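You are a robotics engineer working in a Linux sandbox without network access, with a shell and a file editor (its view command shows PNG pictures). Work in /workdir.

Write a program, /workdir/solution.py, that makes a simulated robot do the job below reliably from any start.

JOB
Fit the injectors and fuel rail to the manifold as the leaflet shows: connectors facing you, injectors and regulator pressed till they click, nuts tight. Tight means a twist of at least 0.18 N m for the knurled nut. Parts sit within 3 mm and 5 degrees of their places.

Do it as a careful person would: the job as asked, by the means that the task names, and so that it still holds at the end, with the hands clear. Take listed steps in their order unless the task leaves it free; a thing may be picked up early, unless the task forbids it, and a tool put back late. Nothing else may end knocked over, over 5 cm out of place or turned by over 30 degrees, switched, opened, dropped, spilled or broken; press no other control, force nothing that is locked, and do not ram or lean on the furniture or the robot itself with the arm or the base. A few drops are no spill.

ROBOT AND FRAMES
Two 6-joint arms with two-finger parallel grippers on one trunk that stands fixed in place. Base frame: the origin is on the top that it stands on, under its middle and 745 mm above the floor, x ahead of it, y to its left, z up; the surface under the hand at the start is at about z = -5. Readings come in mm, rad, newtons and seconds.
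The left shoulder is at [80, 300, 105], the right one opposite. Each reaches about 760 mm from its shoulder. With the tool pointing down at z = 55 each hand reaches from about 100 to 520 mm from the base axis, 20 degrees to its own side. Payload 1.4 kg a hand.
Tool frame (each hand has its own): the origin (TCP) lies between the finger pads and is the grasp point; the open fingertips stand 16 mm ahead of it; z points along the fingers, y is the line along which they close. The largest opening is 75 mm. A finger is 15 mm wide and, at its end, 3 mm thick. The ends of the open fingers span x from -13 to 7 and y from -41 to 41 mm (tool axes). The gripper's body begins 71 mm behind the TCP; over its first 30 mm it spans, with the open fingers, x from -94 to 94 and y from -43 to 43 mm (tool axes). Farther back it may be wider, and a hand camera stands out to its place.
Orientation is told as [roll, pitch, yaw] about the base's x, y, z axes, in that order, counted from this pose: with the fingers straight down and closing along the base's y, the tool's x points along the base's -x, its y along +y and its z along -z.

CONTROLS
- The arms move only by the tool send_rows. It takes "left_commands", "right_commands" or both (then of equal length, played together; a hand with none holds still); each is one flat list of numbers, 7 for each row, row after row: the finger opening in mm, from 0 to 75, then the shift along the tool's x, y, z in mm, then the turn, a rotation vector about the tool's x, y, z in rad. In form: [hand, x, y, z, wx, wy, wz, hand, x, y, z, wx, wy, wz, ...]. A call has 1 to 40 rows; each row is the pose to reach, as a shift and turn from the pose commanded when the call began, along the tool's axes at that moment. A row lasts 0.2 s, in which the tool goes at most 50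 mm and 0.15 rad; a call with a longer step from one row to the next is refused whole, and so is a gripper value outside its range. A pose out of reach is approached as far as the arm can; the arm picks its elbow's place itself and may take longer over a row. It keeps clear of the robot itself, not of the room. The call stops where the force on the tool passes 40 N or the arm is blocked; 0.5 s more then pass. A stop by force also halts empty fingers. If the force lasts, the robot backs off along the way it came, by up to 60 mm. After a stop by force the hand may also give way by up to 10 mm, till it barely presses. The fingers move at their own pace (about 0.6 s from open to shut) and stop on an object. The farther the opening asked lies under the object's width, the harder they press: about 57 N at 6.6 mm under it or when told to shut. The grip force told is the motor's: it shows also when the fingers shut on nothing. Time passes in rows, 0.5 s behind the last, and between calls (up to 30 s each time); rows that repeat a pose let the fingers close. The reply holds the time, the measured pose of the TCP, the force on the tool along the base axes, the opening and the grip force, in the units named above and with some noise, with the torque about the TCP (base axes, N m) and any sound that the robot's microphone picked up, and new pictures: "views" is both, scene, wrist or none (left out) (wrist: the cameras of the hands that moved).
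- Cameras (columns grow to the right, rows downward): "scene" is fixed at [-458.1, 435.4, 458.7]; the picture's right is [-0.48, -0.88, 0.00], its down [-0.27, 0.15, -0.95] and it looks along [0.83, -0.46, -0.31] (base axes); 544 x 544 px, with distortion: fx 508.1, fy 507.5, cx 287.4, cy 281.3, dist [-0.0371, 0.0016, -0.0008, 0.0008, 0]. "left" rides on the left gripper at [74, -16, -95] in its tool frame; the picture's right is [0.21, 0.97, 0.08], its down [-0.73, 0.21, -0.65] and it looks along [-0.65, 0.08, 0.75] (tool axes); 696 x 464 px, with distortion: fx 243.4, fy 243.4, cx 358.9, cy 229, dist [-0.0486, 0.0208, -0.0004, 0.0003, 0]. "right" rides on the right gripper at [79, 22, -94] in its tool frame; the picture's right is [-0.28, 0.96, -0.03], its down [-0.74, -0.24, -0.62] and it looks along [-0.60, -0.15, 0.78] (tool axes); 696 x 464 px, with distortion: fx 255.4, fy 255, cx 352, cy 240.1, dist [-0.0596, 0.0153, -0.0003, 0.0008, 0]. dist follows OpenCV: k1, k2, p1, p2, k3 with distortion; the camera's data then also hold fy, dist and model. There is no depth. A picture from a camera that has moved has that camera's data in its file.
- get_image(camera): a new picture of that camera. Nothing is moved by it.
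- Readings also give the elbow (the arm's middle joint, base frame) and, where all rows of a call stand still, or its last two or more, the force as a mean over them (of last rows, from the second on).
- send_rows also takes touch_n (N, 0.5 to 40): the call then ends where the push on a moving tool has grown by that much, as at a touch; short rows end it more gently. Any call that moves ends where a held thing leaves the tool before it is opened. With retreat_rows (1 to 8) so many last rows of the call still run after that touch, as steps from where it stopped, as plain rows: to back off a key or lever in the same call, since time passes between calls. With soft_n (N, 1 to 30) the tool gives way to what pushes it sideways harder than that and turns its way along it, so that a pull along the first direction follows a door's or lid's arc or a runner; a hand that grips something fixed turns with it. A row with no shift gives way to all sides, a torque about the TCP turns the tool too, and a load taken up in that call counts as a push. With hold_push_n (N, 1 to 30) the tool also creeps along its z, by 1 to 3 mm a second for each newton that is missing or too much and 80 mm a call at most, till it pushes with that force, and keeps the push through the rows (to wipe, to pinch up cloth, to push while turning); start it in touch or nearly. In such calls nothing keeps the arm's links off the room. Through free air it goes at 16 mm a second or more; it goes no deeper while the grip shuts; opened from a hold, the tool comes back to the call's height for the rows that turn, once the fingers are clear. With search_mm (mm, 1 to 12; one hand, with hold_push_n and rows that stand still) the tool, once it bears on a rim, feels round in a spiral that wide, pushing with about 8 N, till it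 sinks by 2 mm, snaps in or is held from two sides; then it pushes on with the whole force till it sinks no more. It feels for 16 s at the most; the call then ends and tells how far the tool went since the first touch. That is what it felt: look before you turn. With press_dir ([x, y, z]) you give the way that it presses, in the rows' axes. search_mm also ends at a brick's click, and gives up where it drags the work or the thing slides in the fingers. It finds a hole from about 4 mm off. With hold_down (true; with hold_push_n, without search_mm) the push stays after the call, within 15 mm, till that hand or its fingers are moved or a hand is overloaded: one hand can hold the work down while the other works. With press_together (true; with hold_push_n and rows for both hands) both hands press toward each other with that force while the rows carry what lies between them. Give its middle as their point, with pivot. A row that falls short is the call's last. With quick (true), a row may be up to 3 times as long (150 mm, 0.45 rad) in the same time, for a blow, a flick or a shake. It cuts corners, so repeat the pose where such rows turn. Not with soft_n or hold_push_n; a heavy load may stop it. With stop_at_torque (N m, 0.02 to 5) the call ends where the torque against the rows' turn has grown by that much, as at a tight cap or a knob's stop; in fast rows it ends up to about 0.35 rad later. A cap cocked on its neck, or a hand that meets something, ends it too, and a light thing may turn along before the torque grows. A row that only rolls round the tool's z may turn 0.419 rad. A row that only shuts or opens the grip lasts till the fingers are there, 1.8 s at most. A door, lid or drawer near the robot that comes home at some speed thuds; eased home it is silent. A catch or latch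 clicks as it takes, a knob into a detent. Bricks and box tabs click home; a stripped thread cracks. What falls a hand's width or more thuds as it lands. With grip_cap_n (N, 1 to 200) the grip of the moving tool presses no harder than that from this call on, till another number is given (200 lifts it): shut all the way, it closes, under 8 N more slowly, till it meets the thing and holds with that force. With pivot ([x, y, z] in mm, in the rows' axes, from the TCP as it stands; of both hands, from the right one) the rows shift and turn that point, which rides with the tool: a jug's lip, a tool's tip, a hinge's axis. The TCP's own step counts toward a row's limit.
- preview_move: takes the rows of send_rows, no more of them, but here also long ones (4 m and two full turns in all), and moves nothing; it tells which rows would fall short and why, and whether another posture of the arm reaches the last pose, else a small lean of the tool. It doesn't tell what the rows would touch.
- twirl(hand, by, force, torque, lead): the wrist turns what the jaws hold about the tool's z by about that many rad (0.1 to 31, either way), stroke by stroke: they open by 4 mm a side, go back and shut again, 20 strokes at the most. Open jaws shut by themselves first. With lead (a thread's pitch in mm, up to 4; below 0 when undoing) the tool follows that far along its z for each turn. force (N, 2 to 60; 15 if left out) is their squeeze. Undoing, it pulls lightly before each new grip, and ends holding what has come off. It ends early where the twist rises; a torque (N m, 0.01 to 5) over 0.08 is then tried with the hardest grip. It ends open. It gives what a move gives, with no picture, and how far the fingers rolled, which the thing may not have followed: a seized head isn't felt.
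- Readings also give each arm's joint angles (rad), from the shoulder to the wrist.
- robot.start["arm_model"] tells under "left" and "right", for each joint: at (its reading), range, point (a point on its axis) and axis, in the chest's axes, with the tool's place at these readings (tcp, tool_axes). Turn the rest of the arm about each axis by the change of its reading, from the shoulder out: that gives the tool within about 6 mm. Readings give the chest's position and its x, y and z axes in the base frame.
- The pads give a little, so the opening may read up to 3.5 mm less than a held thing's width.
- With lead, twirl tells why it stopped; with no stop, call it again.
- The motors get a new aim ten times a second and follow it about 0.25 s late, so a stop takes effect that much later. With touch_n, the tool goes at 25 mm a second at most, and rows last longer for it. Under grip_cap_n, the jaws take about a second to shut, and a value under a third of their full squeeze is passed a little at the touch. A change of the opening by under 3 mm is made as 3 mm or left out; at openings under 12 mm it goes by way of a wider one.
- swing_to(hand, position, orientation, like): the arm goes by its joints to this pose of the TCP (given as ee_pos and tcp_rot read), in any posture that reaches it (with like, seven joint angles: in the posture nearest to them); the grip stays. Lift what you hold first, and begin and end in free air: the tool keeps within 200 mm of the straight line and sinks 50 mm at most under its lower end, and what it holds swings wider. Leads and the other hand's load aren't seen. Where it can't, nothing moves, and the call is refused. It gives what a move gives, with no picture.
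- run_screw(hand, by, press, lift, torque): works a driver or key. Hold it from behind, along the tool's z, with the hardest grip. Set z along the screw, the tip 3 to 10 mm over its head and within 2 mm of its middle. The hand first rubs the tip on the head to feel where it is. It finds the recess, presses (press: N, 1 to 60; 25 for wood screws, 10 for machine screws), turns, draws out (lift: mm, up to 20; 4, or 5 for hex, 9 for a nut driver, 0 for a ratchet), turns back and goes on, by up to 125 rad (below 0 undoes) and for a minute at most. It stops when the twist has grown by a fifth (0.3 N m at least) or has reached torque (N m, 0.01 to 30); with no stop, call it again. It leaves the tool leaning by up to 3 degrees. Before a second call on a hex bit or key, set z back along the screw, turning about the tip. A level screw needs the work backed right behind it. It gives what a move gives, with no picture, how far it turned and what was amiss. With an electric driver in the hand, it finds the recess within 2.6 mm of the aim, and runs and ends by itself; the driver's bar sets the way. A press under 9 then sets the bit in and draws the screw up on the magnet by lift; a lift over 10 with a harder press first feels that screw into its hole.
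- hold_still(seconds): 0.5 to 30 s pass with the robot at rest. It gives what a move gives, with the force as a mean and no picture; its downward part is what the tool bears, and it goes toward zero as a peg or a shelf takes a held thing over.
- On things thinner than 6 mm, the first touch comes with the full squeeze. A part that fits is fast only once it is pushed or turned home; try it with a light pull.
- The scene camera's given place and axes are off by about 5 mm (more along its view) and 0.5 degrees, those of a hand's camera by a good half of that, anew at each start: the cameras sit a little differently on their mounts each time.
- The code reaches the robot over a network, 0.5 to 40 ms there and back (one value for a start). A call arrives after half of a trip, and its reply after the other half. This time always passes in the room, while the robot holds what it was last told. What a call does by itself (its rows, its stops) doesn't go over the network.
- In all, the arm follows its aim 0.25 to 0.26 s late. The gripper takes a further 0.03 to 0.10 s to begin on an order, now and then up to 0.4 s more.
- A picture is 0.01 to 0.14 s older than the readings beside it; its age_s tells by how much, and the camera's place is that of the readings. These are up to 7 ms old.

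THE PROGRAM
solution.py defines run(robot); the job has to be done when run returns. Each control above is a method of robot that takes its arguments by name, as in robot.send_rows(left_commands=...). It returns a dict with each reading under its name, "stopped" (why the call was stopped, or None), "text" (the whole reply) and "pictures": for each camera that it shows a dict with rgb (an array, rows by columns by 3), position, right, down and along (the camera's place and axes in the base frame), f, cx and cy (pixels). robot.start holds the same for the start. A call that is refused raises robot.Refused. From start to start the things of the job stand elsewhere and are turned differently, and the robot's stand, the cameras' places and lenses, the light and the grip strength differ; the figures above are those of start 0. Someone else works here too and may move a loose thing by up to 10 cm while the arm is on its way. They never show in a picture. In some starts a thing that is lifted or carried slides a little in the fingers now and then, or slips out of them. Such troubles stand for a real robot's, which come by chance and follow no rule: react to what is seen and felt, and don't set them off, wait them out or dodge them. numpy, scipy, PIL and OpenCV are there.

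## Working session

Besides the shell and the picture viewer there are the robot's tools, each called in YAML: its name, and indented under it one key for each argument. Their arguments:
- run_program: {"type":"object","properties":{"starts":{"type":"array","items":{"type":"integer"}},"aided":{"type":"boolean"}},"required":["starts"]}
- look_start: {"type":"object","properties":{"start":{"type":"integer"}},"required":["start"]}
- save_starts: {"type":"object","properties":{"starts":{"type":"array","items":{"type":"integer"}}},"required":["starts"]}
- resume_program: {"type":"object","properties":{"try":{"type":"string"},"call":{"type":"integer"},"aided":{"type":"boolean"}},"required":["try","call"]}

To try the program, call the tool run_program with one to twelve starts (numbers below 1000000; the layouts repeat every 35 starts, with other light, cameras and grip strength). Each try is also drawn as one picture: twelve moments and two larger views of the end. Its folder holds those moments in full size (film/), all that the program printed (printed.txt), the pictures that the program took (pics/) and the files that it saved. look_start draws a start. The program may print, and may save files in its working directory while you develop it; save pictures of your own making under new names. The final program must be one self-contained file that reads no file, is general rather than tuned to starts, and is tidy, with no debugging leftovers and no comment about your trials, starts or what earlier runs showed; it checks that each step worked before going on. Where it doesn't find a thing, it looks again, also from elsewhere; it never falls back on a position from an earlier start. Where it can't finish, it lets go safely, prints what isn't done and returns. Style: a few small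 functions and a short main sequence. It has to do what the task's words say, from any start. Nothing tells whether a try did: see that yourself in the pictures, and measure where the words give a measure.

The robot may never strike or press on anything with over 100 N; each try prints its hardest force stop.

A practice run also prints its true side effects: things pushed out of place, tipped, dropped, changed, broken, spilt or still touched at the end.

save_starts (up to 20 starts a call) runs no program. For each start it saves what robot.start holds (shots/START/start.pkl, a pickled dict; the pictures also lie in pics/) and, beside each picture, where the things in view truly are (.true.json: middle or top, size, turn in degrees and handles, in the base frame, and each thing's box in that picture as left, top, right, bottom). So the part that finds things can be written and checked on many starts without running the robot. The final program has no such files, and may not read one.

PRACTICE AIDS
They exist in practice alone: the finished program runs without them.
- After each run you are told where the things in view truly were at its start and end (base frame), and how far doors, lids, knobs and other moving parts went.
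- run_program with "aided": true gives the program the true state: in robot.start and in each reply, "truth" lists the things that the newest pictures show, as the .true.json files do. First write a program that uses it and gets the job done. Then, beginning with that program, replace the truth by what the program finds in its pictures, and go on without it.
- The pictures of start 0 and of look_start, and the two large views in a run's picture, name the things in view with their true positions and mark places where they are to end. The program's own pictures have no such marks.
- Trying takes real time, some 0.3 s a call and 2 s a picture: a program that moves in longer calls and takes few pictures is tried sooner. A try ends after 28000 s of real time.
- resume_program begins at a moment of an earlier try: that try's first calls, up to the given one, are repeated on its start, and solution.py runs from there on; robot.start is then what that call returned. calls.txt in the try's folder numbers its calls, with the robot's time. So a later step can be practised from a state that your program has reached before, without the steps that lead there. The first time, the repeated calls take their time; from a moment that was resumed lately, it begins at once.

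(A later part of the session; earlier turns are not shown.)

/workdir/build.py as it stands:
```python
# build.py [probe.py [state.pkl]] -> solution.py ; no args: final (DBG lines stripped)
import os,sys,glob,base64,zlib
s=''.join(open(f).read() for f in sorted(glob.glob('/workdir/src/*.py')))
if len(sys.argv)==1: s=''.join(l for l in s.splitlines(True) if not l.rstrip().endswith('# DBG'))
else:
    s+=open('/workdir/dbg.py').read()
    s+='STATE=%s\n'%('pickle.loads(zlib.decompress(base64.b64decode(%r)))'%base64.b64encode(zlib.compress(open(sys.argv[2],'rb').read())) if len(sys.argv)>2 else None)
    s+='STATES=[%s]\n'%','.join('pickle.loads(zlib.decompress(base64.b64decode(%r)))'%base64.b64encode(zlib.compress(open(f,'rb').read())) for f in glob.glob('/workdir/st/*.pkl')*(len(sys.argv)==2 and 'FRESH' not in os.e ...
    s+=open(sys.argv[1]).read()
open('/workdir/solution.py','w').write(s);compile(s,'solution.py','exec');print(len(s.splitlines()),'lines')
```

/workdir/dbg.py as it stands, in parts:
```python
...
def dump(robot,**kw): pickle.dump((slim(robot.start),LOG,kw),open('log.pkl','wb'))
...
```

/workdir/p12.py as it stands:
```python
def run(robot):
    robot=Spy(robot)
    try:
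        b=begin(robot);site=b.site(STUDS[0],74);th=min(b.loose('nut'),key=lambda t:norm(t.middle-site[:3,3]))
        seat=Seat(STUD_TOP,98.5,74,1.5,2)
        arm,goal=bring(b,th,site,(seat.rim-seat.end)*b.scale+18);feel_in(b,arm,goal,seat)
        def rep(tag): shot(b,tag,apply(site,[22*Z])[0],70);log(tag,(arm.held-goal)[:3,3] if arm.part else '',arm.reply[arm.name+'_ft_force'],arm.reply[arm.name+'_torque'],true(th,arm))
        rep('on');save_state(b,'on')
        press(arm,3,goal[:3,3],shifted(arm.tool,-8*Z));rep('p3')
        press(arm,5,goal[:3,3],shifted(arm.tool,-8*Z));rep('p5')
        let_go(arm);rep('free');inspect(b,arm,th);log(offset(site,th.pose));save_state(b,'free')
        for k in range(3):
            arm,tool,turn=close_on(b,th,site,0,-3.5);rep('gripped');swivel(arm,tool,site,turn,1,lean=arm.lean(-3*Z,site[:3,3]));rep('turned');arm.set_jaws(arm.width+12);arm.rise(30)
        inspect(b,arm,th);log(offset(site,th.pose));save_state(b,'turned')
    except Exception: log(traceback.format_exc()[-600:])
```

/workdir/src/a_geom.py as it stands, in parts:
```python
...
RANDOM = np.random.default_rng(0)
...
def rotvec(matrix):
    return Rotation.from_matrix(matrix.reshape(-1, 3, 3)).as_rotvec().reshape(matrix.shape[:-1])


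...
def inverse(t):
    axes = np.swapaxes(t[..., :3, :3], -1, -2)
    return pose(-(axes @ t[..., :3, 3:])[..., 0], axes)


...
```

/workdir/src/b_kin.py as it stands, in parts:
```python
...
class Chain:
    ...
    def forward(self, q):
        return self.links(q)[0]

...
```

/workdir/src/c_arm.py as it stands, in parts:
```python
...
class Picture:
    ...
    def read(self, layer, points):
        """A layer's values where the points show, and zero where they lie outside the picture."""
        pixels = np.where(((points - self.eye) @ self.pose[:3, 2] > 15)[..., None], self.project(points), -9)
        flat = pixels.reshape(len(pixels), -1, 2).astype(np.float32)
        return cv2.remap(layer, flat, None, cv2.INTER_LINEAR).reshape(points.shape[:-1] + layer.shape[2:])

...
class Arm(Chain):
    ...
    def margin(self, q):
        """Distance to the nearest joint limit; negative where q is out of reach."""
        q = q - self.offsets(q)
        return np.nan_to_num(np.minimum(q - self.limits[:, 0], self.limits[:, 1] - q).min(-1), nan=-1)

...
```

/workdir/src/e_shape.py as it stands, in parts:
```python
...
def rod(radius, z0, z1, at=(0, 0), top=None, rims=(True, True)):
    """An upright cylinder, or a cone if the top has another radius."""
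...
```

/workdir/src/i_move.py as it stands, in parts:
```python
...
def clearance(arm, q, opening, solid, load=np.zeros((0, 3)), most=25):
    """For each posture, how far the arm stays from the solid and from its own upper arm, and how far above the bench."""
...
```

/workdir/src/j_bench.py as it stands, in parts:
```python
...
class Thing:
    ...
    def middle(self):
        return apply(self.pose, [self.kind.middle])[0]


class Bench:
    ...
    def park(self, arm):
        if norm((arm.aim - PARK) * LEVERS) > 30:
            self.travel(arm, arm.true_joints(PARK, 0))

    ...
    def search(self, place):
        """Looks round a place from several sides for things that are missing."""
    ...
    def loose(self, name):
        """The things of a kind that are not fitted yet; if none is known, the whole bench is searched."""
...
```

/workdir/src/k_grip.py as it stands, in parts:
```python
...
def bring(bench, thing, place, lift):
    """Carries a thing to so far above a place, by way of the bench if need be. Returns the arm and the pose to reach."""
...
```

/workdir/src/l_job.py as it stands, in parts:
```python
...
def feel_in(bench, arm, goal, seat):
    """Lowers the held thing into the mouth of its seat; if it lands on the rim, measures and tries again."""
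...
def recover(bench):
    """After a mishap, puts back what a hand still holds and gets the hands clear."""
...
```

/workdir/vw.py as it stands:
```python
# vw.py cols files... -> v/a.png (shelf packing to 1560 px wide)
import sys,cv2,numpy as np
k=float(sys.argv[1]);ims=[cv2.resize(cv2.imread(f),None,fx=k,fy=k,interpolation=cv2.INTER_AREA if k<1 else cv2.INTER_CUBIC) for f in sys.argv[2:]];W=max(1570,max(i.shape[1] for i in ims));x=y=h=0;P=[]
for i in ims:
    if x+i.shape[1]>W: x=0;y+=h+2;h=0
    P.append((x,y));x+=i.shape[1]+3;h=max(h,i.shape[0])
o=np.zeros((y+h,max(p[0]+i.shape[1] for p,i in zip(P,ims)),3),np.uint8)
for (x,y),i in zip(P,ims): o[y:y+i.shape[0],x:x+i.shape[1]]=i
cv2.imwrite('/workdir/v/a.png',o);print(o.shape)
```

resume_program:
  try: "026_start3"
  call: 612
  aided: true

```text
start 3: the program ran to its end; ended at 933 s after 12 calls; force stops 0; side effects: none; picture: runs/027_start3/film.png
truly, at the start (base frame, mm): injector seal middle [496.0, 181.0, 0.0], turned 42.0 degrees; injector seal middle [313.0, 237.0, 0.0], turned 61.0 degrees; injector seal middle [155.0, 363.0, 0.0], turned 7.0 degrees; injector seal middle [568.0, 234.0, 0.0], turned 5.0 degrees; fuel rail middle [297.0, -23.0, 19.0], turned -118.0 degrees; rail spacer middle [181.0, -243.0, 26.0], turned 171.0 degrees; rail spacer middle [335.0, -210.0, 26.0], turned -171.0 degrees; orange injector middle [410.0, 450.0, 4.0], turned 41.0 degrees; orange injector middle [268.0, 318.0, 4.0], turned -71.0 degrees; orange injector middle [324.0, 208.0, 4.0], turned -84.0 degrees; orange injector middle [615.0, 360.0, 4.0], turned 136.0 degrees; knurled nut middle [427.0, -317.0, 2.0], turned 8.0 degrees; knurled nut middle [156.0, -186.0, 2.0], turned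 -130.0 degrees; injector stand middle [432.0, 246.0, 14.0], turned -107.0 degrees; leaflet middle [640.0, -39.0, 134.0], turned -93.0 degrees
truly, at the end (base frame, mm): injector seal middle [399.0, 102.0, 40.0], turned 9.0 degrees; injector seal middle [391.0, 29.0, 40.0], turned -175.0 degrees; injector seal middle [375.0, -116.0, 40.0], turned -141.0 degrees; injector seal middle [383.0, -43.0, 40.0], turned 108.0 degrees; fuel rail middle [399.0, -12.0, 119.0], turned -96.0 degrees; rail spacer middle [403.0, -83.0, 71.0], turned -157.0 degrees; orange injector middle [367.0, -115.0, 68.0], turned -96.0 degrees; orange injector middle [384.0, 30.0, 68.0], turned -97.0 degrees; orange injector middle [392.0, 103.0, 68.0], turned -96.0 degrees; orange injector middle [376.0, -43.0, 68.0], turned -98.0 degrees; knurled nut middle [427.0, -317.0, 2.0], turned 8.0 degrees; knurled nut middle [155.0, -183.0, 2.0], turned -125.0 degrees; pressure regulator middle [171.0, -42.0, 13.0], turned -85.0 degrees; regulator stand middle [258.0, -217.0, 4.0], turned -55.0 degrees
```

```bash
cd /workdir && grep -v 'settle\|travel\|register' runs/027_start3/out.txt | sed 's/np.float64//g' | cut -c1-200 | head -40; python3 vw.py 1 $(ls runs/027_start3/s/*.jpg | tail -n +2 | head -12)
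```

```text
612 0 plan nut [ 155.36 -186.9     8.88] direct 0.72 left hold 0 pitch -15 [417.97  63.03 111.29]
616 924     refit nut 0.67 1.16 [-0.56 -0.94 -0.2  -0.03  0.03 -0.05]
623 931   grip nut width 23.2 of 24.6 21.5 off [-2.16 -0.06 -1.53]
624 933 !! send_rows stopped in row 5 (left hand): the held thing left the tool; the commanded pose is now the measured one stopped in row 5 (left hand): the held thing left the tool; the commanded po
624 933 trace(tools[-1], speed=10)
    ~~~~~~~~~~^^^^^^^^^^^^^^^^^^^^^
  File "solution.py", line 358, in trace
    self.play(wanted[1:] + lead + self.bias + np.linspace(0, lean + np.zeros(6), len(rows))[1:], **options)
    ~~~~~~~~~^^^^^^^^^^^^^^^^^^^^^^^^^^^^^^^^^^^^^^^^^^^^^^^^^^^^^^^^^^^^^^^^^^^^^^^^^^^^^^^^^^^^^^^^^^^^^^
  File "solution.py", line 332, in play
    raise Mishap(f"the {self.name} arm stopped: {self.reply['stopped'] or 'a row fell short'}")
<run_path>.Mishap: the left arm stopped: stopped in row 5 (left hand): the held thing left the tool; the commanded pose is now the measured one
Traceback (most recent call last):
  File "/workdir/vw.py", line 3, in <module>
    k=float(sys.argv[1]);ims=[cv2.resize(cv2.imread(f),None,fx=k,fy=k,interpolation=cv2.INTER_AREA if k<1 else cv2.INTER_CUBIC) for f in sys.argv[2:]];W=max(1570,max(i.shape[1] for i in ims));x=y=h=0;P=[]
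                                                                                                                                                                  ~~~^^^^^^^^^^^^^^^^^^^^^^^^^
ValueError: max() iterable argument is empty
```

View /workdir/v/a.png

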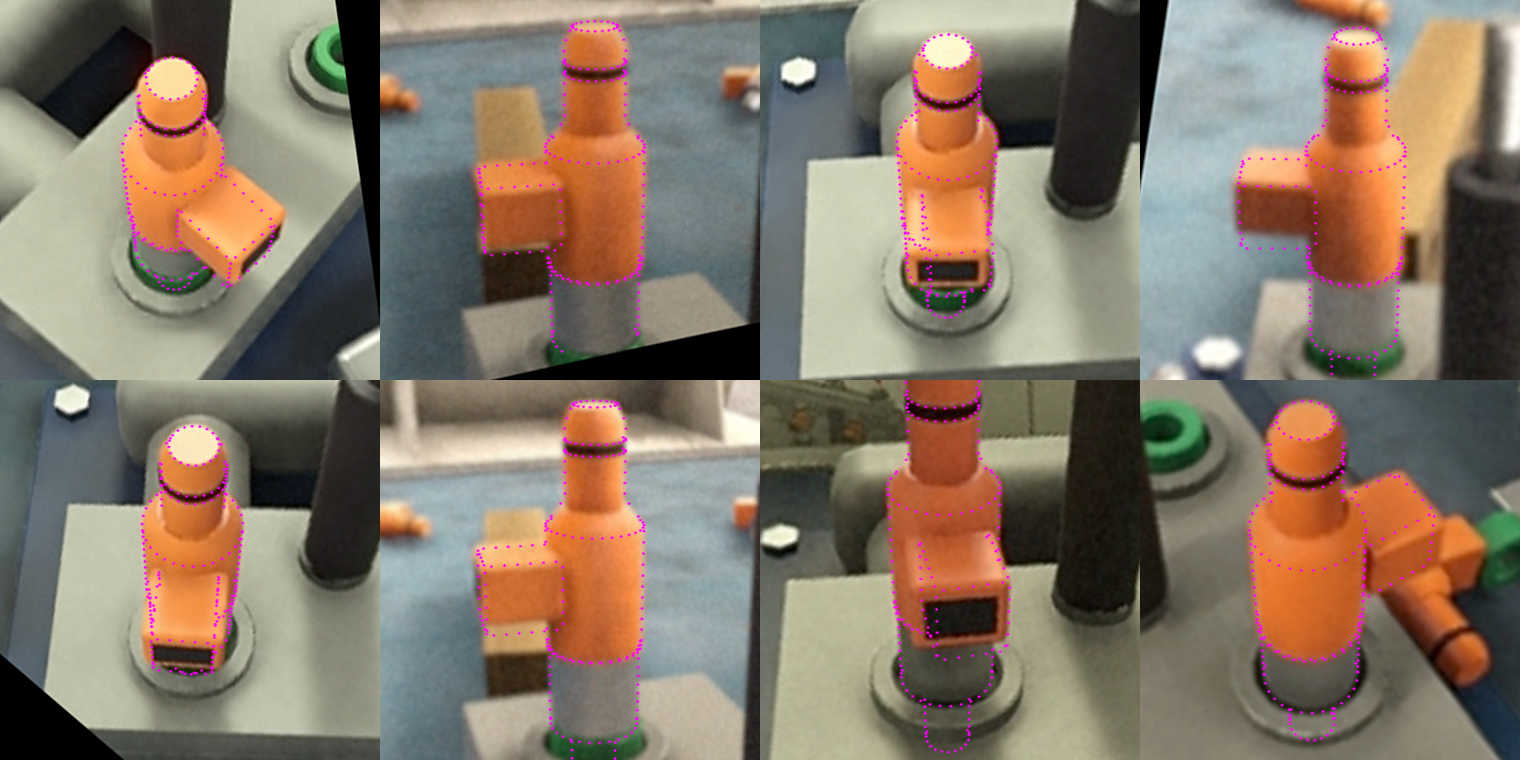

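```bash
cd /workdir && python3 - <<'E'
s=open('p12.py').read()
s=s.replace("        arm,goal=bring(b,th,site,(seat.rim-seat.end)*b.scale+18);feel_in(b,arm,goal,seat)\n","""        for a in b.arms: b.park(a)
        a=b.arms[0];R=[];q=RANDOM.uniform([.6,-1,.8,-1,.4,-2],[2.2,1.4,3,1.5,2.7,2],(20000,6));q=q[a.margin(q)>.05];T=a.forward(q);q=q[(T[:,2,3]>10)&(T[:,2,3]<250)&(T[:,2,2]<-.2)&(T[:,0,3]>60)&(T[:,1,3]>-60)][:1500]
        g=clearance(a,q,30,rod(58,0,70)+rod(28,0,900),most=100)[0];q=q[(g>0)&(g<70)][:200]
        for x in q:
            st=inverse(a.forward(a.aim))@a.forward(np.vstack([np.linspace(a.aim,np.r_[.3,x[1:]],4)[1:],np.linspace(np.r_[.3,x[1:]],x,4)[1:]]))
            try: R.append((x,robot.r.preview_move(left_commands=np.c_[[30]*6,st[:,:3,3],rotvec(st[:,:3,:3])].ravel().tolist())['text']));CALLS[0]+=1
            except robot.Refused as e: R.append((x,'REF'+str(e)))
        pickle.dump(R,open('prev.pkl','wb'))
        for k in range(3):
            th=max(b.loose('nut'),key=lambda t:t.middle[0])
            try: arm,goal=bring(b,th,site,(seat.rim-seat.end)*b.scale+18);break
            except Mishap: recover(b);b.things.remove(th);b.search(th.middle)
        feel_in(b,arm,goal,seat)
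""")
open('p12.py','w').write(s)
E
python3 build.py p12.py runs/026_start3/s/0612_state.pkl
```

```text
1704 lines
```

resume_program:
  try: "026_start3"
  call: 612
  aided: true

```text
start 3: the program ran to its end; ended at 1055 s after 319 calls; force stops 0; side effects: none; picture: runs/028_start3/film.png
truly, at the start (base frame, mm): injector seal middle [496.0, 181.0, 0.0], turned 42.0 degrees; injector seal middle [313.0, 237.0, 0.0], turned 61.0 degrees; injector seal middle [155.0, 363.0, 0.0], turned 7.0 degrees; injector seal middle [568.0, 234.0, 0.0], turned 5.0 degrees; fuel rail middle [297.0, -23.0, 19.0], turned -118.0 degrees; rail spacer middle [181.0, -243.0, 26.0], turned 171.0 degrees; rail spacer middle [335.0, -210.0, 26.0], turned -171.0 degrees; orange injector middle [410.0, 450.0, 4.0], turned 41.0 degrees; orange injector middle [268.0, 318.0, 4.0], turned -71.0 degrees; orange injector middle [324.0, 208.0, 4.0], turned -84.0 degrees; orange injector middle [615.0, 360.0, 4.0], turned 136.0 degrees; knurled nut middle [427.0, -317.0, 2.0], turned 8.0 degrees; knurled nut middle [156.0, -186.0, 2.0], turned -130.0 degrees; injector stand middle [432.0, 246.0, 14.0], turned -107.0 degrees; leaflet middle [640.0, -39.0, 134.0], turned -93.0 degrees
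truly, at the end (base frame, mm): injector seal middle [399.0, 102.0, 40.0], turned 9.0 degrees; injector seal middle [391.0, 29.0, 40.0], turned -175.0 degrees; injector seal middle [375.0, -116.0, 40.0], turned -141.0 degrees; injector seal middle [383.0, -43.0, 40.0], turned 108.0 degrees; fuel rail middle [399.0, -12.0, 119.0], turned -96.0 degrees; rail spacer middle [403.0, -83.0, 71.0], turned -157.0 degrees; rail spacer middle [420.0, 62.0, 71.0], turned -117.0 degrees; orange injector middle [367.0, -115.0, 68.0], turned -96.0 degrees; orange injector middle [384.0, 30.0, 68.0], turned -97.0 degrees; orange injector middle [392.0, 103.0, 68.0], turned -96.0 degrees; orange injector middle [376.0, -43.0, 68.0], turned -98.0 degrees; knurled nut middle [420.0, 63.0, 123.0], turned -8.0 degrees; knurled nut middle [156.0, -186.0, 2.0], turned -130.0 degrees; leaflet middle [640.0, -39.0, 134.0], turned -93.0 degrees; injector stand middle [432.0, 246.0, 14.0], turned -107.0 degrees; regulator stand middle [258.0, -217.0, 4.0], turned -55.0 degrees
```

```bash
cd /workdir && grep -v 'settle\|travel\|register' runs/028_start3/out.txt | sed 's/np.float64//g' | cut -c1-180 | head -40; python3 vw.py 1 $(ls runs/028_start3/s/*.jpg | tail -n +2 | head -12)
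```

```text
814 921 plan nut [ 427.27 -317.75    8.78] relay 0.00 right hold 0 pitch 0 [256.04   4.95   0.  ]
817 933     refit nut 0.66 1.13 [ 0.44  0.83 -0.38 -0.13 -0.44 -0.4 ]
823 939   grip nut width 23.8 of 24.6 21.4 off [-1.65  0.87 -0.45]
831 952 plan nut [256.35   5.29   8.65] direct 0.75 left hold 0 pitch -15 [417.97  63.03 111.29]
835 961     refit nut 0.70 1.21 [ 0.57 -0.84  0.   -0.01 -0.17  0.11]
844 969   grip nut width 23.5 of 24.6 22.4 off [-0.44 -0.03  0.07]
853 980     sight nut 0.51 1 [-0.14  0.03 -0.17  0.2  -0.18 -0.05]
853 980 == state over nut cpu 14 real 71
859 984     sight nut 0.52 1 [ 0.4   0.51 -1.04 -0.16  0.51  0.03]
859 984     feel [-0.22  0.1   3.95] -> [-0.52 -1.47 -2.76] seen [-0.54 -0.37 -2.46] [1.7, -0.2, 0.4] [([419.0, 63.0, 132.0], 'tilt', 0, 'yaw', 67.0, [125.0, 139.0])]
861 984 on [-0.54 -0.37 19.49] [1.7, -0.2, 0.4] [0.03, 0.0, 0.0] [([419.0, 63.0, 132.0], 'tilt', 0, 'yaw', 67.0, [125.0, 139.0])]
861 984 == state on cpu 14 real 78
862 987     press 3 [ 0.9   0.96 -1.43] [1.3, -1.1, 3.6] False
865 989 p3 [ 0.32  0.43 10.25] [0.4, -1.8, -0.1] [0.09, 0.02, -0.02] [([420.0, 63.0, 123.0], 'tilt', 0, 'yaw', 67.0, [116.0, 130.0])]
866 992     press 5 [0.47 1.25 7.59] [1.5, -0.9, 8.7] False
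869 993 p5 [ 0.66  0.06 10.1 ] [-1.4, 0.5, -1.5] [0.19, 0.07, -0.01] [([420.0, 63.0, 123.0], 'tilt', 0, 'yaw', 67.0, [116.0, 130.0])]
875 997 free  [-2.4, 2.3, -2.7] [-0.02, -0.02, -0.01] [([420.0, 63.0, 123.0], 'tilt', 0, 'yaw', 67.0, [116.0, 130.0])]
879 1006     refit nut 0.50 0.86 [-0.43  0.58 -0.9   1.58  1.42 -0.01]
879 1006 ((0.6802638273131449), (9.201994832319784), (0.025187236840446808), (0.002284842949157551))
879 1006 == state free cpu 16 real 103
879 1006   reach nut 10.74 left hold 0 pitch -22 turn -30
889 1017 gripped  [-0.4, -0.3, 0.2] [0.04, 0.0, -0.03] [([420.0, 63.0, 123.0], 'tilt', 0, 'yaw', 67.0, [116.0, 130.0])]
892 1018 turned  [0.9, -1.3, 4.5] [-0.06, 0.09, 0.05] [([420.0, 63.0, 123.0], 'tilt', 0, 'yaw', 37.0, [116.0, 130.0])]
895 1021   reach nut 10.50 left hold 0 pitch -22 turn -15
905 1029 gripped  [-0.9, 0.9, -0.8] [-0.05, 0.07, 0.02] [([420.0, 63.0, 123.0], 'tilt', 0, 'yaw', 37.0, [116.0, 130.0])]
908 1030 turned  [-0.5, 0.0, 4.2] [-0.24, -0.02, 0.02] [([420.0, 63.0, 123.0], 'tilt', 0, 'yaw', 23.0, [115.0, 130.0])]
911 1033   reach nut 10.47 left hold 0 pitch -22 turn -30
921 1041 gripped  [0.2, -0.1, 0.1] [0.05, 0.02, 0.02] [([420.0, 63.0, 123.0], 'tilt', 0, 'yaw', 23.0, [115.0, 130.0])]
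924 1042 turned  [-0.5, 0.4, 3.2] [0.0, 0.03, 0.04] [([420.0, 63.0, 123.0], 'tilt', 0, 'yaw', -7.0, [115.0, 130.0])]
931 1055     refit nut 0.51 0.87 [ 0.34 -0.75  0.2  -0.52 -0.24  0.03]
931 1055 ((0.8289505932924991), (9.397247189216614), (0.009954356769931165), (0.0029096904200089945))
931 1055 == state turned cpu 18 real 146
(1046, 1566, 3)
```

```bash
cd /workdir && wc -l src/*.py && ls
```

```text
   81 src/a_geom.py
   63 src/b_kin.py
  245 src/c_arm.py
  105 src/d_cal.py
  118 src/e_shape.py
   43 src/f_models.py
   83 src/g_fit.py
  257 src/h_find.py
  102 src/i_move.py
  126 src/j_bench.py
  187 src/k_grip.py
  192 src/l_job.py
 1602 total
a1.py
build.py
c1.py
cal_test.py
d1.py
d2.py
d3.py
dbg.py
design.py
dev.py
e1.py
e2.py
e3.py
e4.py
e5.py
e6.py
e7.py
ed.py
err1.py
f1.py
fitkin.py
g1.py
g2.py
g3.py
g4.py
k1.py
k2.py
kin.py
l1.py
lg
m1.py
m2.py
m3.py
m4.py
m5.py
mont.py
o1.py
oldfit.py
p1.py
p10.py
p11.py
p12.py
p2.py
p3.py
p4.py
p4defs.py
p4m.py
p5.py
p6.py
p7.py
p8.py
p9.py
pfit.py
pics
probe_lib.py
recal.py
runs
sfm.py
shots
solution.py
src
st
start0
sv
t1.py
t2.py
tri.py
v
vis0.py
vw.py
w1.py
```

```bash
cd /workdir && cat src/a_geom.py src/b_kin.py src/c_arm.py
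```

```text
"""Fits seals, spacers, injectors, fuel rail, nuts and regulator to the manifold.

Lengths are in mm, angles in rad, and poses are 4 x 4 matrices in the base frame.
"""
import collections
import contextlib
import functools
import itertools

import cv2
import numpy as np
from scipy.optimize import least_squares
from scipy.sparse.csgraph import dijkstra
from scipy.spatial import ConvexHull
from scipy.spatial.transform import Rotation

# ---------------------------------------------------------------- geometry

X, Y, Z = np.eye(3)
DOWN = np.diag([-1.0, 1.0, -1.0])
RANDOM = np.random.default_rng(0)


def norm(v):
    return np.linalg.norm(v, axis=-1)


def unit(v):
    return np.asarray(v, float) / np.maximum(norm(v), 1e-9)[..., None]


def spin(vector):
    """Rotation matrices from rotation vectors."""
    vector = np.asarray(vector, float)
    return Rotation.from_rotvec(vector.reshape(-1, 3)).as_matrix().reshape(vector.shape + (3,))


def about(axis, angle):
    return spin(np.asarray(angle, float)[..., None] * axis)


def rotvec(matrix):
    return Rotation.from_matrix(matrix.reshape(-1, 3, 3)).as_rotvec().reshape(matrix.shape[:-1])


def pose(place=(0, 0, 0), axes=np.eye(3)):
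    place = np.asarray(place, float)
    result = np.zeros(np.broadcast_shapes(place.shape[:-1], axes.shape[:-2]) + (4, 4))
    result[..., :3, :3], result[..., :3, 3], result[..., 3, 3] = axes, place, 1
    return result


def inverse(t):
    axes = np.swapaxes(t[..., :3, :3], -1, -2)
    return pose(-(axes @ t[..., :3, 3:])[..., 0], axes)


def apply(t, points):
    """Points (n x 3) carried by one pose or by each of many."""
    return np.asarray(points, float) @ np.swapaxes(t[..., :3, :3], -1, -2) + t[..., None, :3, 3]


def nudge(t, twist):
    """A pose shifted by twist[:3] and turned about its own origin by twist[3:], both in base axes."""
    twist = np.asarray(twist, float)
    return pose(t[..., :3, 3] + twist[..., :3], spin(twist[..., 3:]) @ t[..., :3, :3])


def shifted(t, shift):
    return pose(t[..., :3, 3] + shift, t[..., :3, :3])


def twist_between(a, b):
    return np.concatenate([b[..., :3, 3] - a[..., :3, 3],
                           rotvec(b[..., :3, :3] @ np.swapaxes(a[..., :3, :3], -1, -2))], -1)


def spacing(poses):
    """How far successive poses lie apart, with a turn counted as the robot's rows count it."""
    steps = twist_between(poses[:-1], poses[1:])
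    return np.maximum(norm(steps[:, :3]), 330 * norm(steps[:, 3:]))


# ---------------------------------------------------------------- kinematics

JOINTS = [0, 1, 3, 4, 5, 6]
SHOULDER, UPPER_ARM, FOREARM, FOREARM_BEND, WRIST = 20.0, 264.0, 252.24, -0.2402, 74.0
WRIST_TO_TCP = np.array([44.0, 0.0, 166.27])


class Chain:
    """One arm: a turret, three parallel joints, a side tilt and a roll."""

    def __init__(self, start, name):
        model = start["arm_model"][name]
        self.side, self.limits = np.sign(model["axis"][0][2]), np.array(model["range"])[JOINTS]
        self.base = np.round(np.add(model["point"][0][:2] + [0], start["chest position"]))

    def links(self, q):
        """The tool's pose, and a point on each joint's axis with that axis."""
        q1, q2, q3, q4, q5, q6 = np.moveaxis(np.asarray(q, float), -1, 0)
        turret = about(Z, self.side * q1)
        pitched = turret @ about(Y, q2 + q3 + q4 - np.pi)
        axes = pitched @ about(X, self.side * (np.pi / 2 - q5)) @ about(Z, -self.side * q6) @ DOWN
        shoulder = self.base + SHOULDER * turret[..., 0]
        elbow = shoulder + UPPER_ARM * (turret @ about(Y, q2))[..., 2]
        wrist = elbow + FOREARM * (turret @ about(Y, q2 + q3 + FOREARM_BEND))[..., 2]
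        centre = wrist - WRIST * pitched[..., 2]
        points = np.stack([self.base + 0 * elbow, shoulder, elbow, wrist, centre, centre], -2)
        turns = np.stack([self.side * turret[..., 2], *[turret[..., 1]] * 3,
                          -self.side * pitched[..., 0], self.side * axes[..., 2]], -2)
        return pose(centre + axes @ WRIST_TO_TCP, axes), points, turns

    def forward(self, q):
        return self.links(q)[0]

    def backward(self, t):
        """Joint angles for tool poses; NaN where they are too far."""
        centre = t[..., :3, 3] - t[..., :3, :3] @ WRIST_TO_TCP - self.base
        heading = np.arctan2(centre[..., 1], centre[..., 0])
        m = about(Z, -heading) @ t[..., :3, :3] @ DOWN
        pitch, tilt = np.arctan2(m[..., 0, 2], m[..., 2, 2]), -np.arcsin(np.clip(m[..., 1, 2], -1, 1))
        out = norm(centre[..., :2]) - SHOULDER + WRIST * np.sin(pitch)
        up = centre[..., 2] + WRIST * np.cos(pitch)
        cosine = (out ** 2 + up ** 2 - UPPER_ARM ** 2 - FOREARM ** 2) / (2 * UPPER_ARM * FOREARM)
        elbow = np.arccos(np.where(abs(cosine) < 1, cosine, np.nan))
        q2 = np.arctan2(out, up) - np.arctan2(FOREARM * np.sin(elbow), UPPER_ARM + FOREARM * np.cos(elbow))
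        q3 = elbow - FOREARM_BEND
        return np.stack([self.side * heading, q2, q3, pitch + np.pi - q2 - q3, np.pi / 2 - self.side * tilt,
                         -self.side * np.arctan2(m[..., 1, 0], m[..., 1, 1])], -1)

    def jacobian(self, q, point):
        """How a point that rides on the tool moves (rows 0 to 2) and turns (3 to 5) with each joint."""
        _, points, turns = self.links(q)
        return np.swapaxes(np.concatenate([np.cross(turns, point[..., None, :] - points), turns], -1), -1, -2)

    def weight(self, q):
        """Roughly the torques (N m) that the arm's own weight puts on the joints."""
        tool, points, turns = self.links(q)
        centres = np.stack([points[..., 1:3, :].mean(-2), points[..., 2:4, :].mean(-2), points[..., 4, :],
                            points[..., 4, :] + 60 * tool[..., :3, 2]], -2)
        borne = np.array([12, 10, 5, 8]) * (np.arange(6)[:, None] <= [1, 2, 3, 5])
        moments = borne @ centres - borne.sum(1)[:, None] * points
        return (np.cross(moments, -Z) * turns).sum(-1) / 1000


# ---------------------------------------------------------------- arms and cameras

STIFFNESS = np.array([80.0, 80, 80, 10, 10, 10])
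FRICTION_LAG, LAG_PER_LOAD = np.array([4, 6, 6, 5, 5, 4.5]) / 1000, 0.00065
SLACK = np.array([0, 0, 0, 1.2, 1.5, 0]) / 1000
# Joint offsets, play, flex, and twists of the camera's mount and the arm's foot: usual values and how much they vary.
USUAL_ERRORS = np.r_[[0] * 6, np.array([-3, -0.8, -0.5, -0.6, -0.5, -1.3, 0, 1, 0.5, 4, 10, 0]) / 1000, [0] * 12]
ERROR_SPREAD = np.r_[[0.015] * 3, [0.06] * 3, [0.001] * 6, np.array([0, 0.5, 1, 2, 4, 0]) / 1000, [3] * 3, [0.005] * 3,
                     [2] * 3, 0.002, 0.002, 0]


class Mishap(Exception):
    """A step went wrong, and may be tried again."""


def read_tool(reply, name):
    return pose(reply[name + "_ee_pos"], Rotation.from_euler("xyz", reply[name + "_tcp_rot"]).as_matrix() @ DOWN)


def read_camera(shot):
    u, _, v = np.linalg.svd(np.array([shot["right"], shot["down"], shot["along"]], float).T)
    return pose(shot["position"], u @ v)


class Picture:
    """A hand camera's picture, with the state of the arm that took it."""

    def __init__(self, arm, shot):
        self.arm, self.rgb, self.opening = arm, shot["rgb"], arm.width
        self.lens = np.array([[shot["f"], 0, shot["cx"]], [0, shot.get("fy", shot["f"]), shot["cy"]], [0, 0, 1]])
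        self.distortion = np.array(shot.get("dist", np.zeros(5)), float)
        self.motors = arm.backward(read_camera(shot) @ inverse(arm.told_mount))
        self.lag = arm.aim - self.motors
        self.locate()

    def locate(self):
        self.joints = self.arm.true_joints(self.motors, self.lag)
        self.tool = self.arm.tool_at(self.joints)
        self.pose = self.tool @ self.arm.mount

    @property
    def eye(self):
        return self.pose[:3, 3]

    def project(self, points):
        local = (points - self.eye) @ self.pose[:3, :3]
        x, y = np.moveaxis(np.clip(local[..., :2] / np.maximum(local[..., 2:], 1), -4, 4), -1, 0)
        k1, k2, p1, p2, k3 = self.distortion
        r = np.minimum(x * x + y * y, 3.8)
        gain = 1 + r * (k1 + r * (k2 + r * k3))
        bent = [x * gain + 2 * p1 * x * y + p2 * (r + 2 * x * x), y * gain + p1 * (r + 2 * y * y) + 2 * p2 * x * y]
        return np.stack(bent, -1) * self.lens.diagonal()[:2] + self.lens[:2, 2]

    def sights(self, pixels):
        """Directions of pixels in the camera's axes."""
        flat = cv2.undistortPointsIter(np.asarray(pixels, float).reshape(-1, 1, 2), self.lens, self.distortion,
                                       None, None, (cv2.TERM_CRITERIA_COUNT, 12, 0))[:, 0]
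        return np.c_[flat, np.ones(len(flat))]

    def rays(self, pixels):
        return unit(self.sights(pixels) @ self.pose[:3, :3].T)

    def lab(self):
        return cv2.GaussianBlur(cv2.cvtColor(self.rgb.astype(np.float32) / 255, cv2.COLOR_RGB2Lab), (0, 0), 0.5)

    def sample(self, pixels):
        flat = pixels.reshape(len(pixels), -1, 2).astype(np.float32)
        return cv2.remap(self.lab, flat, None, cv2.INTER_CUBIC, borderMode=cv2.BORDER_REPLICATE).reshape(*pixels.shape[:-1], 3)

    def unhidden(self):
        """1 where the picture shows something other than its own hand."""
        mask = np.zeros(self.rgb.shape[:2], np.uint8)
        mask[5:-5, 5:-5] = 1
        for corners in fingers(round(self.opening)).solids + PALM.solids[:1]:
            cv2.fillConvexPoly(mask, cv2.convexHull(self.project(apply(self.tool, corners)).astype(np.int32)), 0)
        return cv2.erode(mask, np.ones((5, 5))).astype(np.float32)

    def read(self, layer, points):
        """A layer's values where the points show, and zero where they lie outside the picture."""
        pixels = np.where(((points - self.eye) @ self.pose[:3, 2] > 15)[..., None], self.project(points), -9)
        flat = pixels.reshape(len(pixels), -1, 2).astype(np.float32)
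        return cv2.remap(layer, flat, None, cv2.INTER_LINEAR).reshape(points.shape[:-1] + layer.shape[2:])

    def shows(self, points):
        """Which points lie in the picture and not behind the hand's own fingers."""
        pixels = self.project(points)
        height, width = self.rgb.shape[:2]
        inside = (pixels > 4).all(-1) & (pixels < [width - 5, height - 5]).all(-1) & ((points - self.eye) @ self.pose[:3, 2] > 15)
        local = apply(inverse(self.tool), np.vstack([self.eye, points[inside]]))
        inside[inside] = ~fingers(round(self.opening)).hides(local[0], local[1:], slack=-1.5)
        return inside


class Arm(Chain):
    """An arm that is driven in true joint angles, which differ from its motors' by self.errors."""

    def __init__(self, robot, name):
        super().__init__(robot.start, name)
        self.robot, self.name = robot, name
        self.opening, self.part, self.grip, self.first_grip = 75.0, None, None, None
        self.told_mount = inverse(read_tool(robot.start, name)) @ read_camera(robot.start["pictures"][name])
        self.hear(robot.start)
        self.home, self.aim, self.aim_known, self.bias = self.motors, self.motors, False, np.zeros(6)
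        self.assume(USUAL_ERRORS)

    def assume(self, errors):
        self.errors, self.mount = errors, nudge(self.told_mount, errors[18:24])
        self.foot, self.trim = nudge(pose(self.base), errors[24:]) @ pose(-self.base), np.eye(4)
        self.zeroing = np.r_[(self.forward(self.home) - self.forward(self.home + errors[:6]))[:3, 3], 0, 0, 0]

    def hear(self, reply):
        """Takes the motors' angles from the coarse joint readings and the finer reading of the tool's place."""
        q = np.array(reply[self.name + "_joint angles"])[JOINTS]
        tool, weights = self.forward(q), np.repeat([0.0055, 1], 3)
        slopes = self.jacobian(q, tool[:3, 3]) * weights[:, None]
        misses = twist_between(tool, read_tool(reply, self.name)) * weights
        self.reply, self.motors = reply, q + np.linalg.solve(slopes.T @ slopes + np.eye(6), slopes.T @ misses)

    @property
    def joints(self):
        return self.true_joints(self.motors, self.aim - self.motors)

    @property
    def tool(self):
        return self.tool_at(self.joints)

    @property
    def held(self):
        return self.tool @ self.grip

    @property
    def width(self):
        return self.reply[self.name + "_gripper_width"]

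    def true_joints(self, motors, lag):
        play, flex = self.errors[6:18].reshape(2, 6)
        weight = self.weight(motors)
        return motors + self.offsets(motors) + play * np.tanh(lag / 0.002) + flex * weight + SLACK * np.tanh(weight / 0.05)

    def offsets(self, motors):
        """The joints' offsets, with the shift that makes the tool's place read true in the home posture."""
        shift = np.linalg.inv(self.jacobian(motors, Z) + 1e-9 * np.eye(6)) @ self.zeroing
        return self.errors[:6] + shift / np.maximum(abs(shift).max(-1, keepdims=True) / 0.14, 1)

    def motors_for(self, q):
        motors = q
        for _ in range(5):
            motors = motors + q - self.true_joints(motors, 0)
        return motors

    def tool_at(self, q):
        return self.trim @ self.foot @ self.forward(q)

    def joints_for(self, tool):
        return self.backward(inverse(self.trim @ self.foot) @ tool)

    def margin(self, q):
        """Distance to the nearest joint limit; negative where q is out of reach."""
        q = q - self.offsets(q)
        return np.nan_to_num(np.minimum(q - self.limits[:, 0], self.limits[:, 1] - q).min(-1), nan=-1)

    def heard_click(self):
        return any(sound in self.reply["text"] for sound in ("snap", "click"))

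    def look(self):
        return Picture(self, self.robot.get_image(camera=self.name)["pictures"][self.name])

    def play(self, aims, opening=None, **options):
        """Sends motor angles, one set a row, with more rows between those that lie too far apart."""
        self.opening = self.opening if opening is None else float(np.clip(opening, 0, 75))
        if np.isnan(aims).any():
            raise Mishap("a pose is out of reach")
        aims = np.vstack([self.aim, np.clip(aims, self.limits[:, 0] + 0.004, self.limits[:, 1] - 0.004)])
        counts = 1 + (spacing(self.forward(aims)) / 44).astype(int)
        aims = np.vstack([np.linspace(a, b, count + 1)[1:] for a, b, count in zip(aims, aims[1:], counts)])
        for first in range(0, len(aims), 40):
            chunk = aims[first:first + 40]
            steps = inverse(self.forward(self.aim)) @ self.forward(chunk)
            rows = np.c_[np.full(len(chunk), self.opening), steps[:, :3, 3], rotvec(steps[:, :3, :3])]
            self.hear(self.robot.send_rows(**{self.name + "_commands": rows.ravel().tolist()}, **options))
            self.aim = chunk[-1]
            if self.reply["stopped"] or "short" in self.reply["text"]:
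                self.aim, self.aim_known = self.motors, False
                raise Mishap(f"the {self.name} arm stopped: {self.reply['stopped'] or 'a row fell short'}")

    def glide(self, aims, speed=35.0, rest=0, **options):
        """Moves through motor angles at so many mm a row, easing in and out."""
        corners = np.vstack([self.aim, aims])
        dense = np.vstack([np.linspace(a, b, 12, endpoint=False) for a, b in itertools.pairwise(corners)] + [corners[-1]])
        way = np.r_[0, np.cumsum(spacing(self.forward(dense)) + 1e-6)]
        count = int(way[-1] / speed + 1.9)
        pace = np.minimum(1, np.minimum(np.arange(count) + 0.6, count - np.arange(count) - 0.5) / 1.3)
        marks = np.cumsum(pace) / pace.sum() * way[-1]
        rows = np.stack([np.interp(np.r_[marks, [way[-1]] * rest], way, column) for column in dense.T], 1)
        self.play(rows, **options)

    def lean(self, force, point):
        """How far the aim has to lie beyond the motors for a point on the tool to push with a force."""
        return force @ self.jacobian(self.joints, point)[:3] / STIFFNESS / 1000

    def trace(self, *tools, speed=12.0, lean=0.0, **options):
        """Moves straight through tool poses at so many mm a row, leading each joint by its friction."""
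        rows = [self.tool]
        for tool in tools:
            count = int(spacing(np.array([rows[-1], tool]))[0] / speed) + 1
            rows += list(nudge(rows[-1], np.linspace(0, twist_between(rows[-1], tool), count + 1)[1:]))
        wanted = self.motors_for(self.joints_for(np.array(rows)))
        lag = FRICTION_LAG + LAG_PER_LOAD * abs(self.weight(wanted[1:])) - self.errors[6:12]
        lead = lag * np.tanh((np.diff(wanted, axis=0) * (len(rows) - 1) / 0.0012) ** 3)
        self.play(wanted[1:] + lead + self.bias + np.linspace(0, lean + np.zeros(6), len(rows))[1:], **options)

    def settle(self, tool, tolerance=1.0, point=(0, 0, 12), tries=4, speed=12.0):
        """In free air, brings a point of the tool to within the tolerance of where a pose puts it."""
        for _ in range(tries):
            self.trace(tool, speed=speed)
            miss = apply(self.tool, [point])[0] - apply(tool, [point])[0]
            if norm(miss) < tolerance:
                break
            self.bias = np.clip(self.bias + 0.5 * (self.joints_for(tool) - self.joints), -0.03, 0.03)
        log('    settle', self.name, _ + 1, miss, self.bias * 1000)  # DBG
        return norm(miss)

    def rise(self, height):
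        """Goes straight up by so much, or as far as the arm can."""
        tools = shifted(self.tool, np.linspace(0, height, 9)[1:, None] * Z)
        tools = tools[self.margin(self.joints_for(tools)) > 0]
        if len(tools):
            self.trace(tools[-1], speed=10)

    def set_jaws(self, opening, force=200):
        """The jaws shake the joints loose, so the aim is first brought back to where the arm is."""
        self.play([self.motors + self.bias])
        self.play([self.aim], opening, grip_cap_n=force)

    def recall_aim(self):
        """In free air, tells the robot an aim outright, so that later rows start from a known one."""
        t = self.forward(self.aim)
        turn = Rotation.from_matrix(t[:3, :3] @ DOWN).as_euler("xyz")
        with contextlib.suppress(self.robot.Refused):
            self.hear(self.robot.swing_to(hand=self.name, position=t[:3, 3].tolist(), orientation=turn.tolist()))
            self.aim_known = True
```

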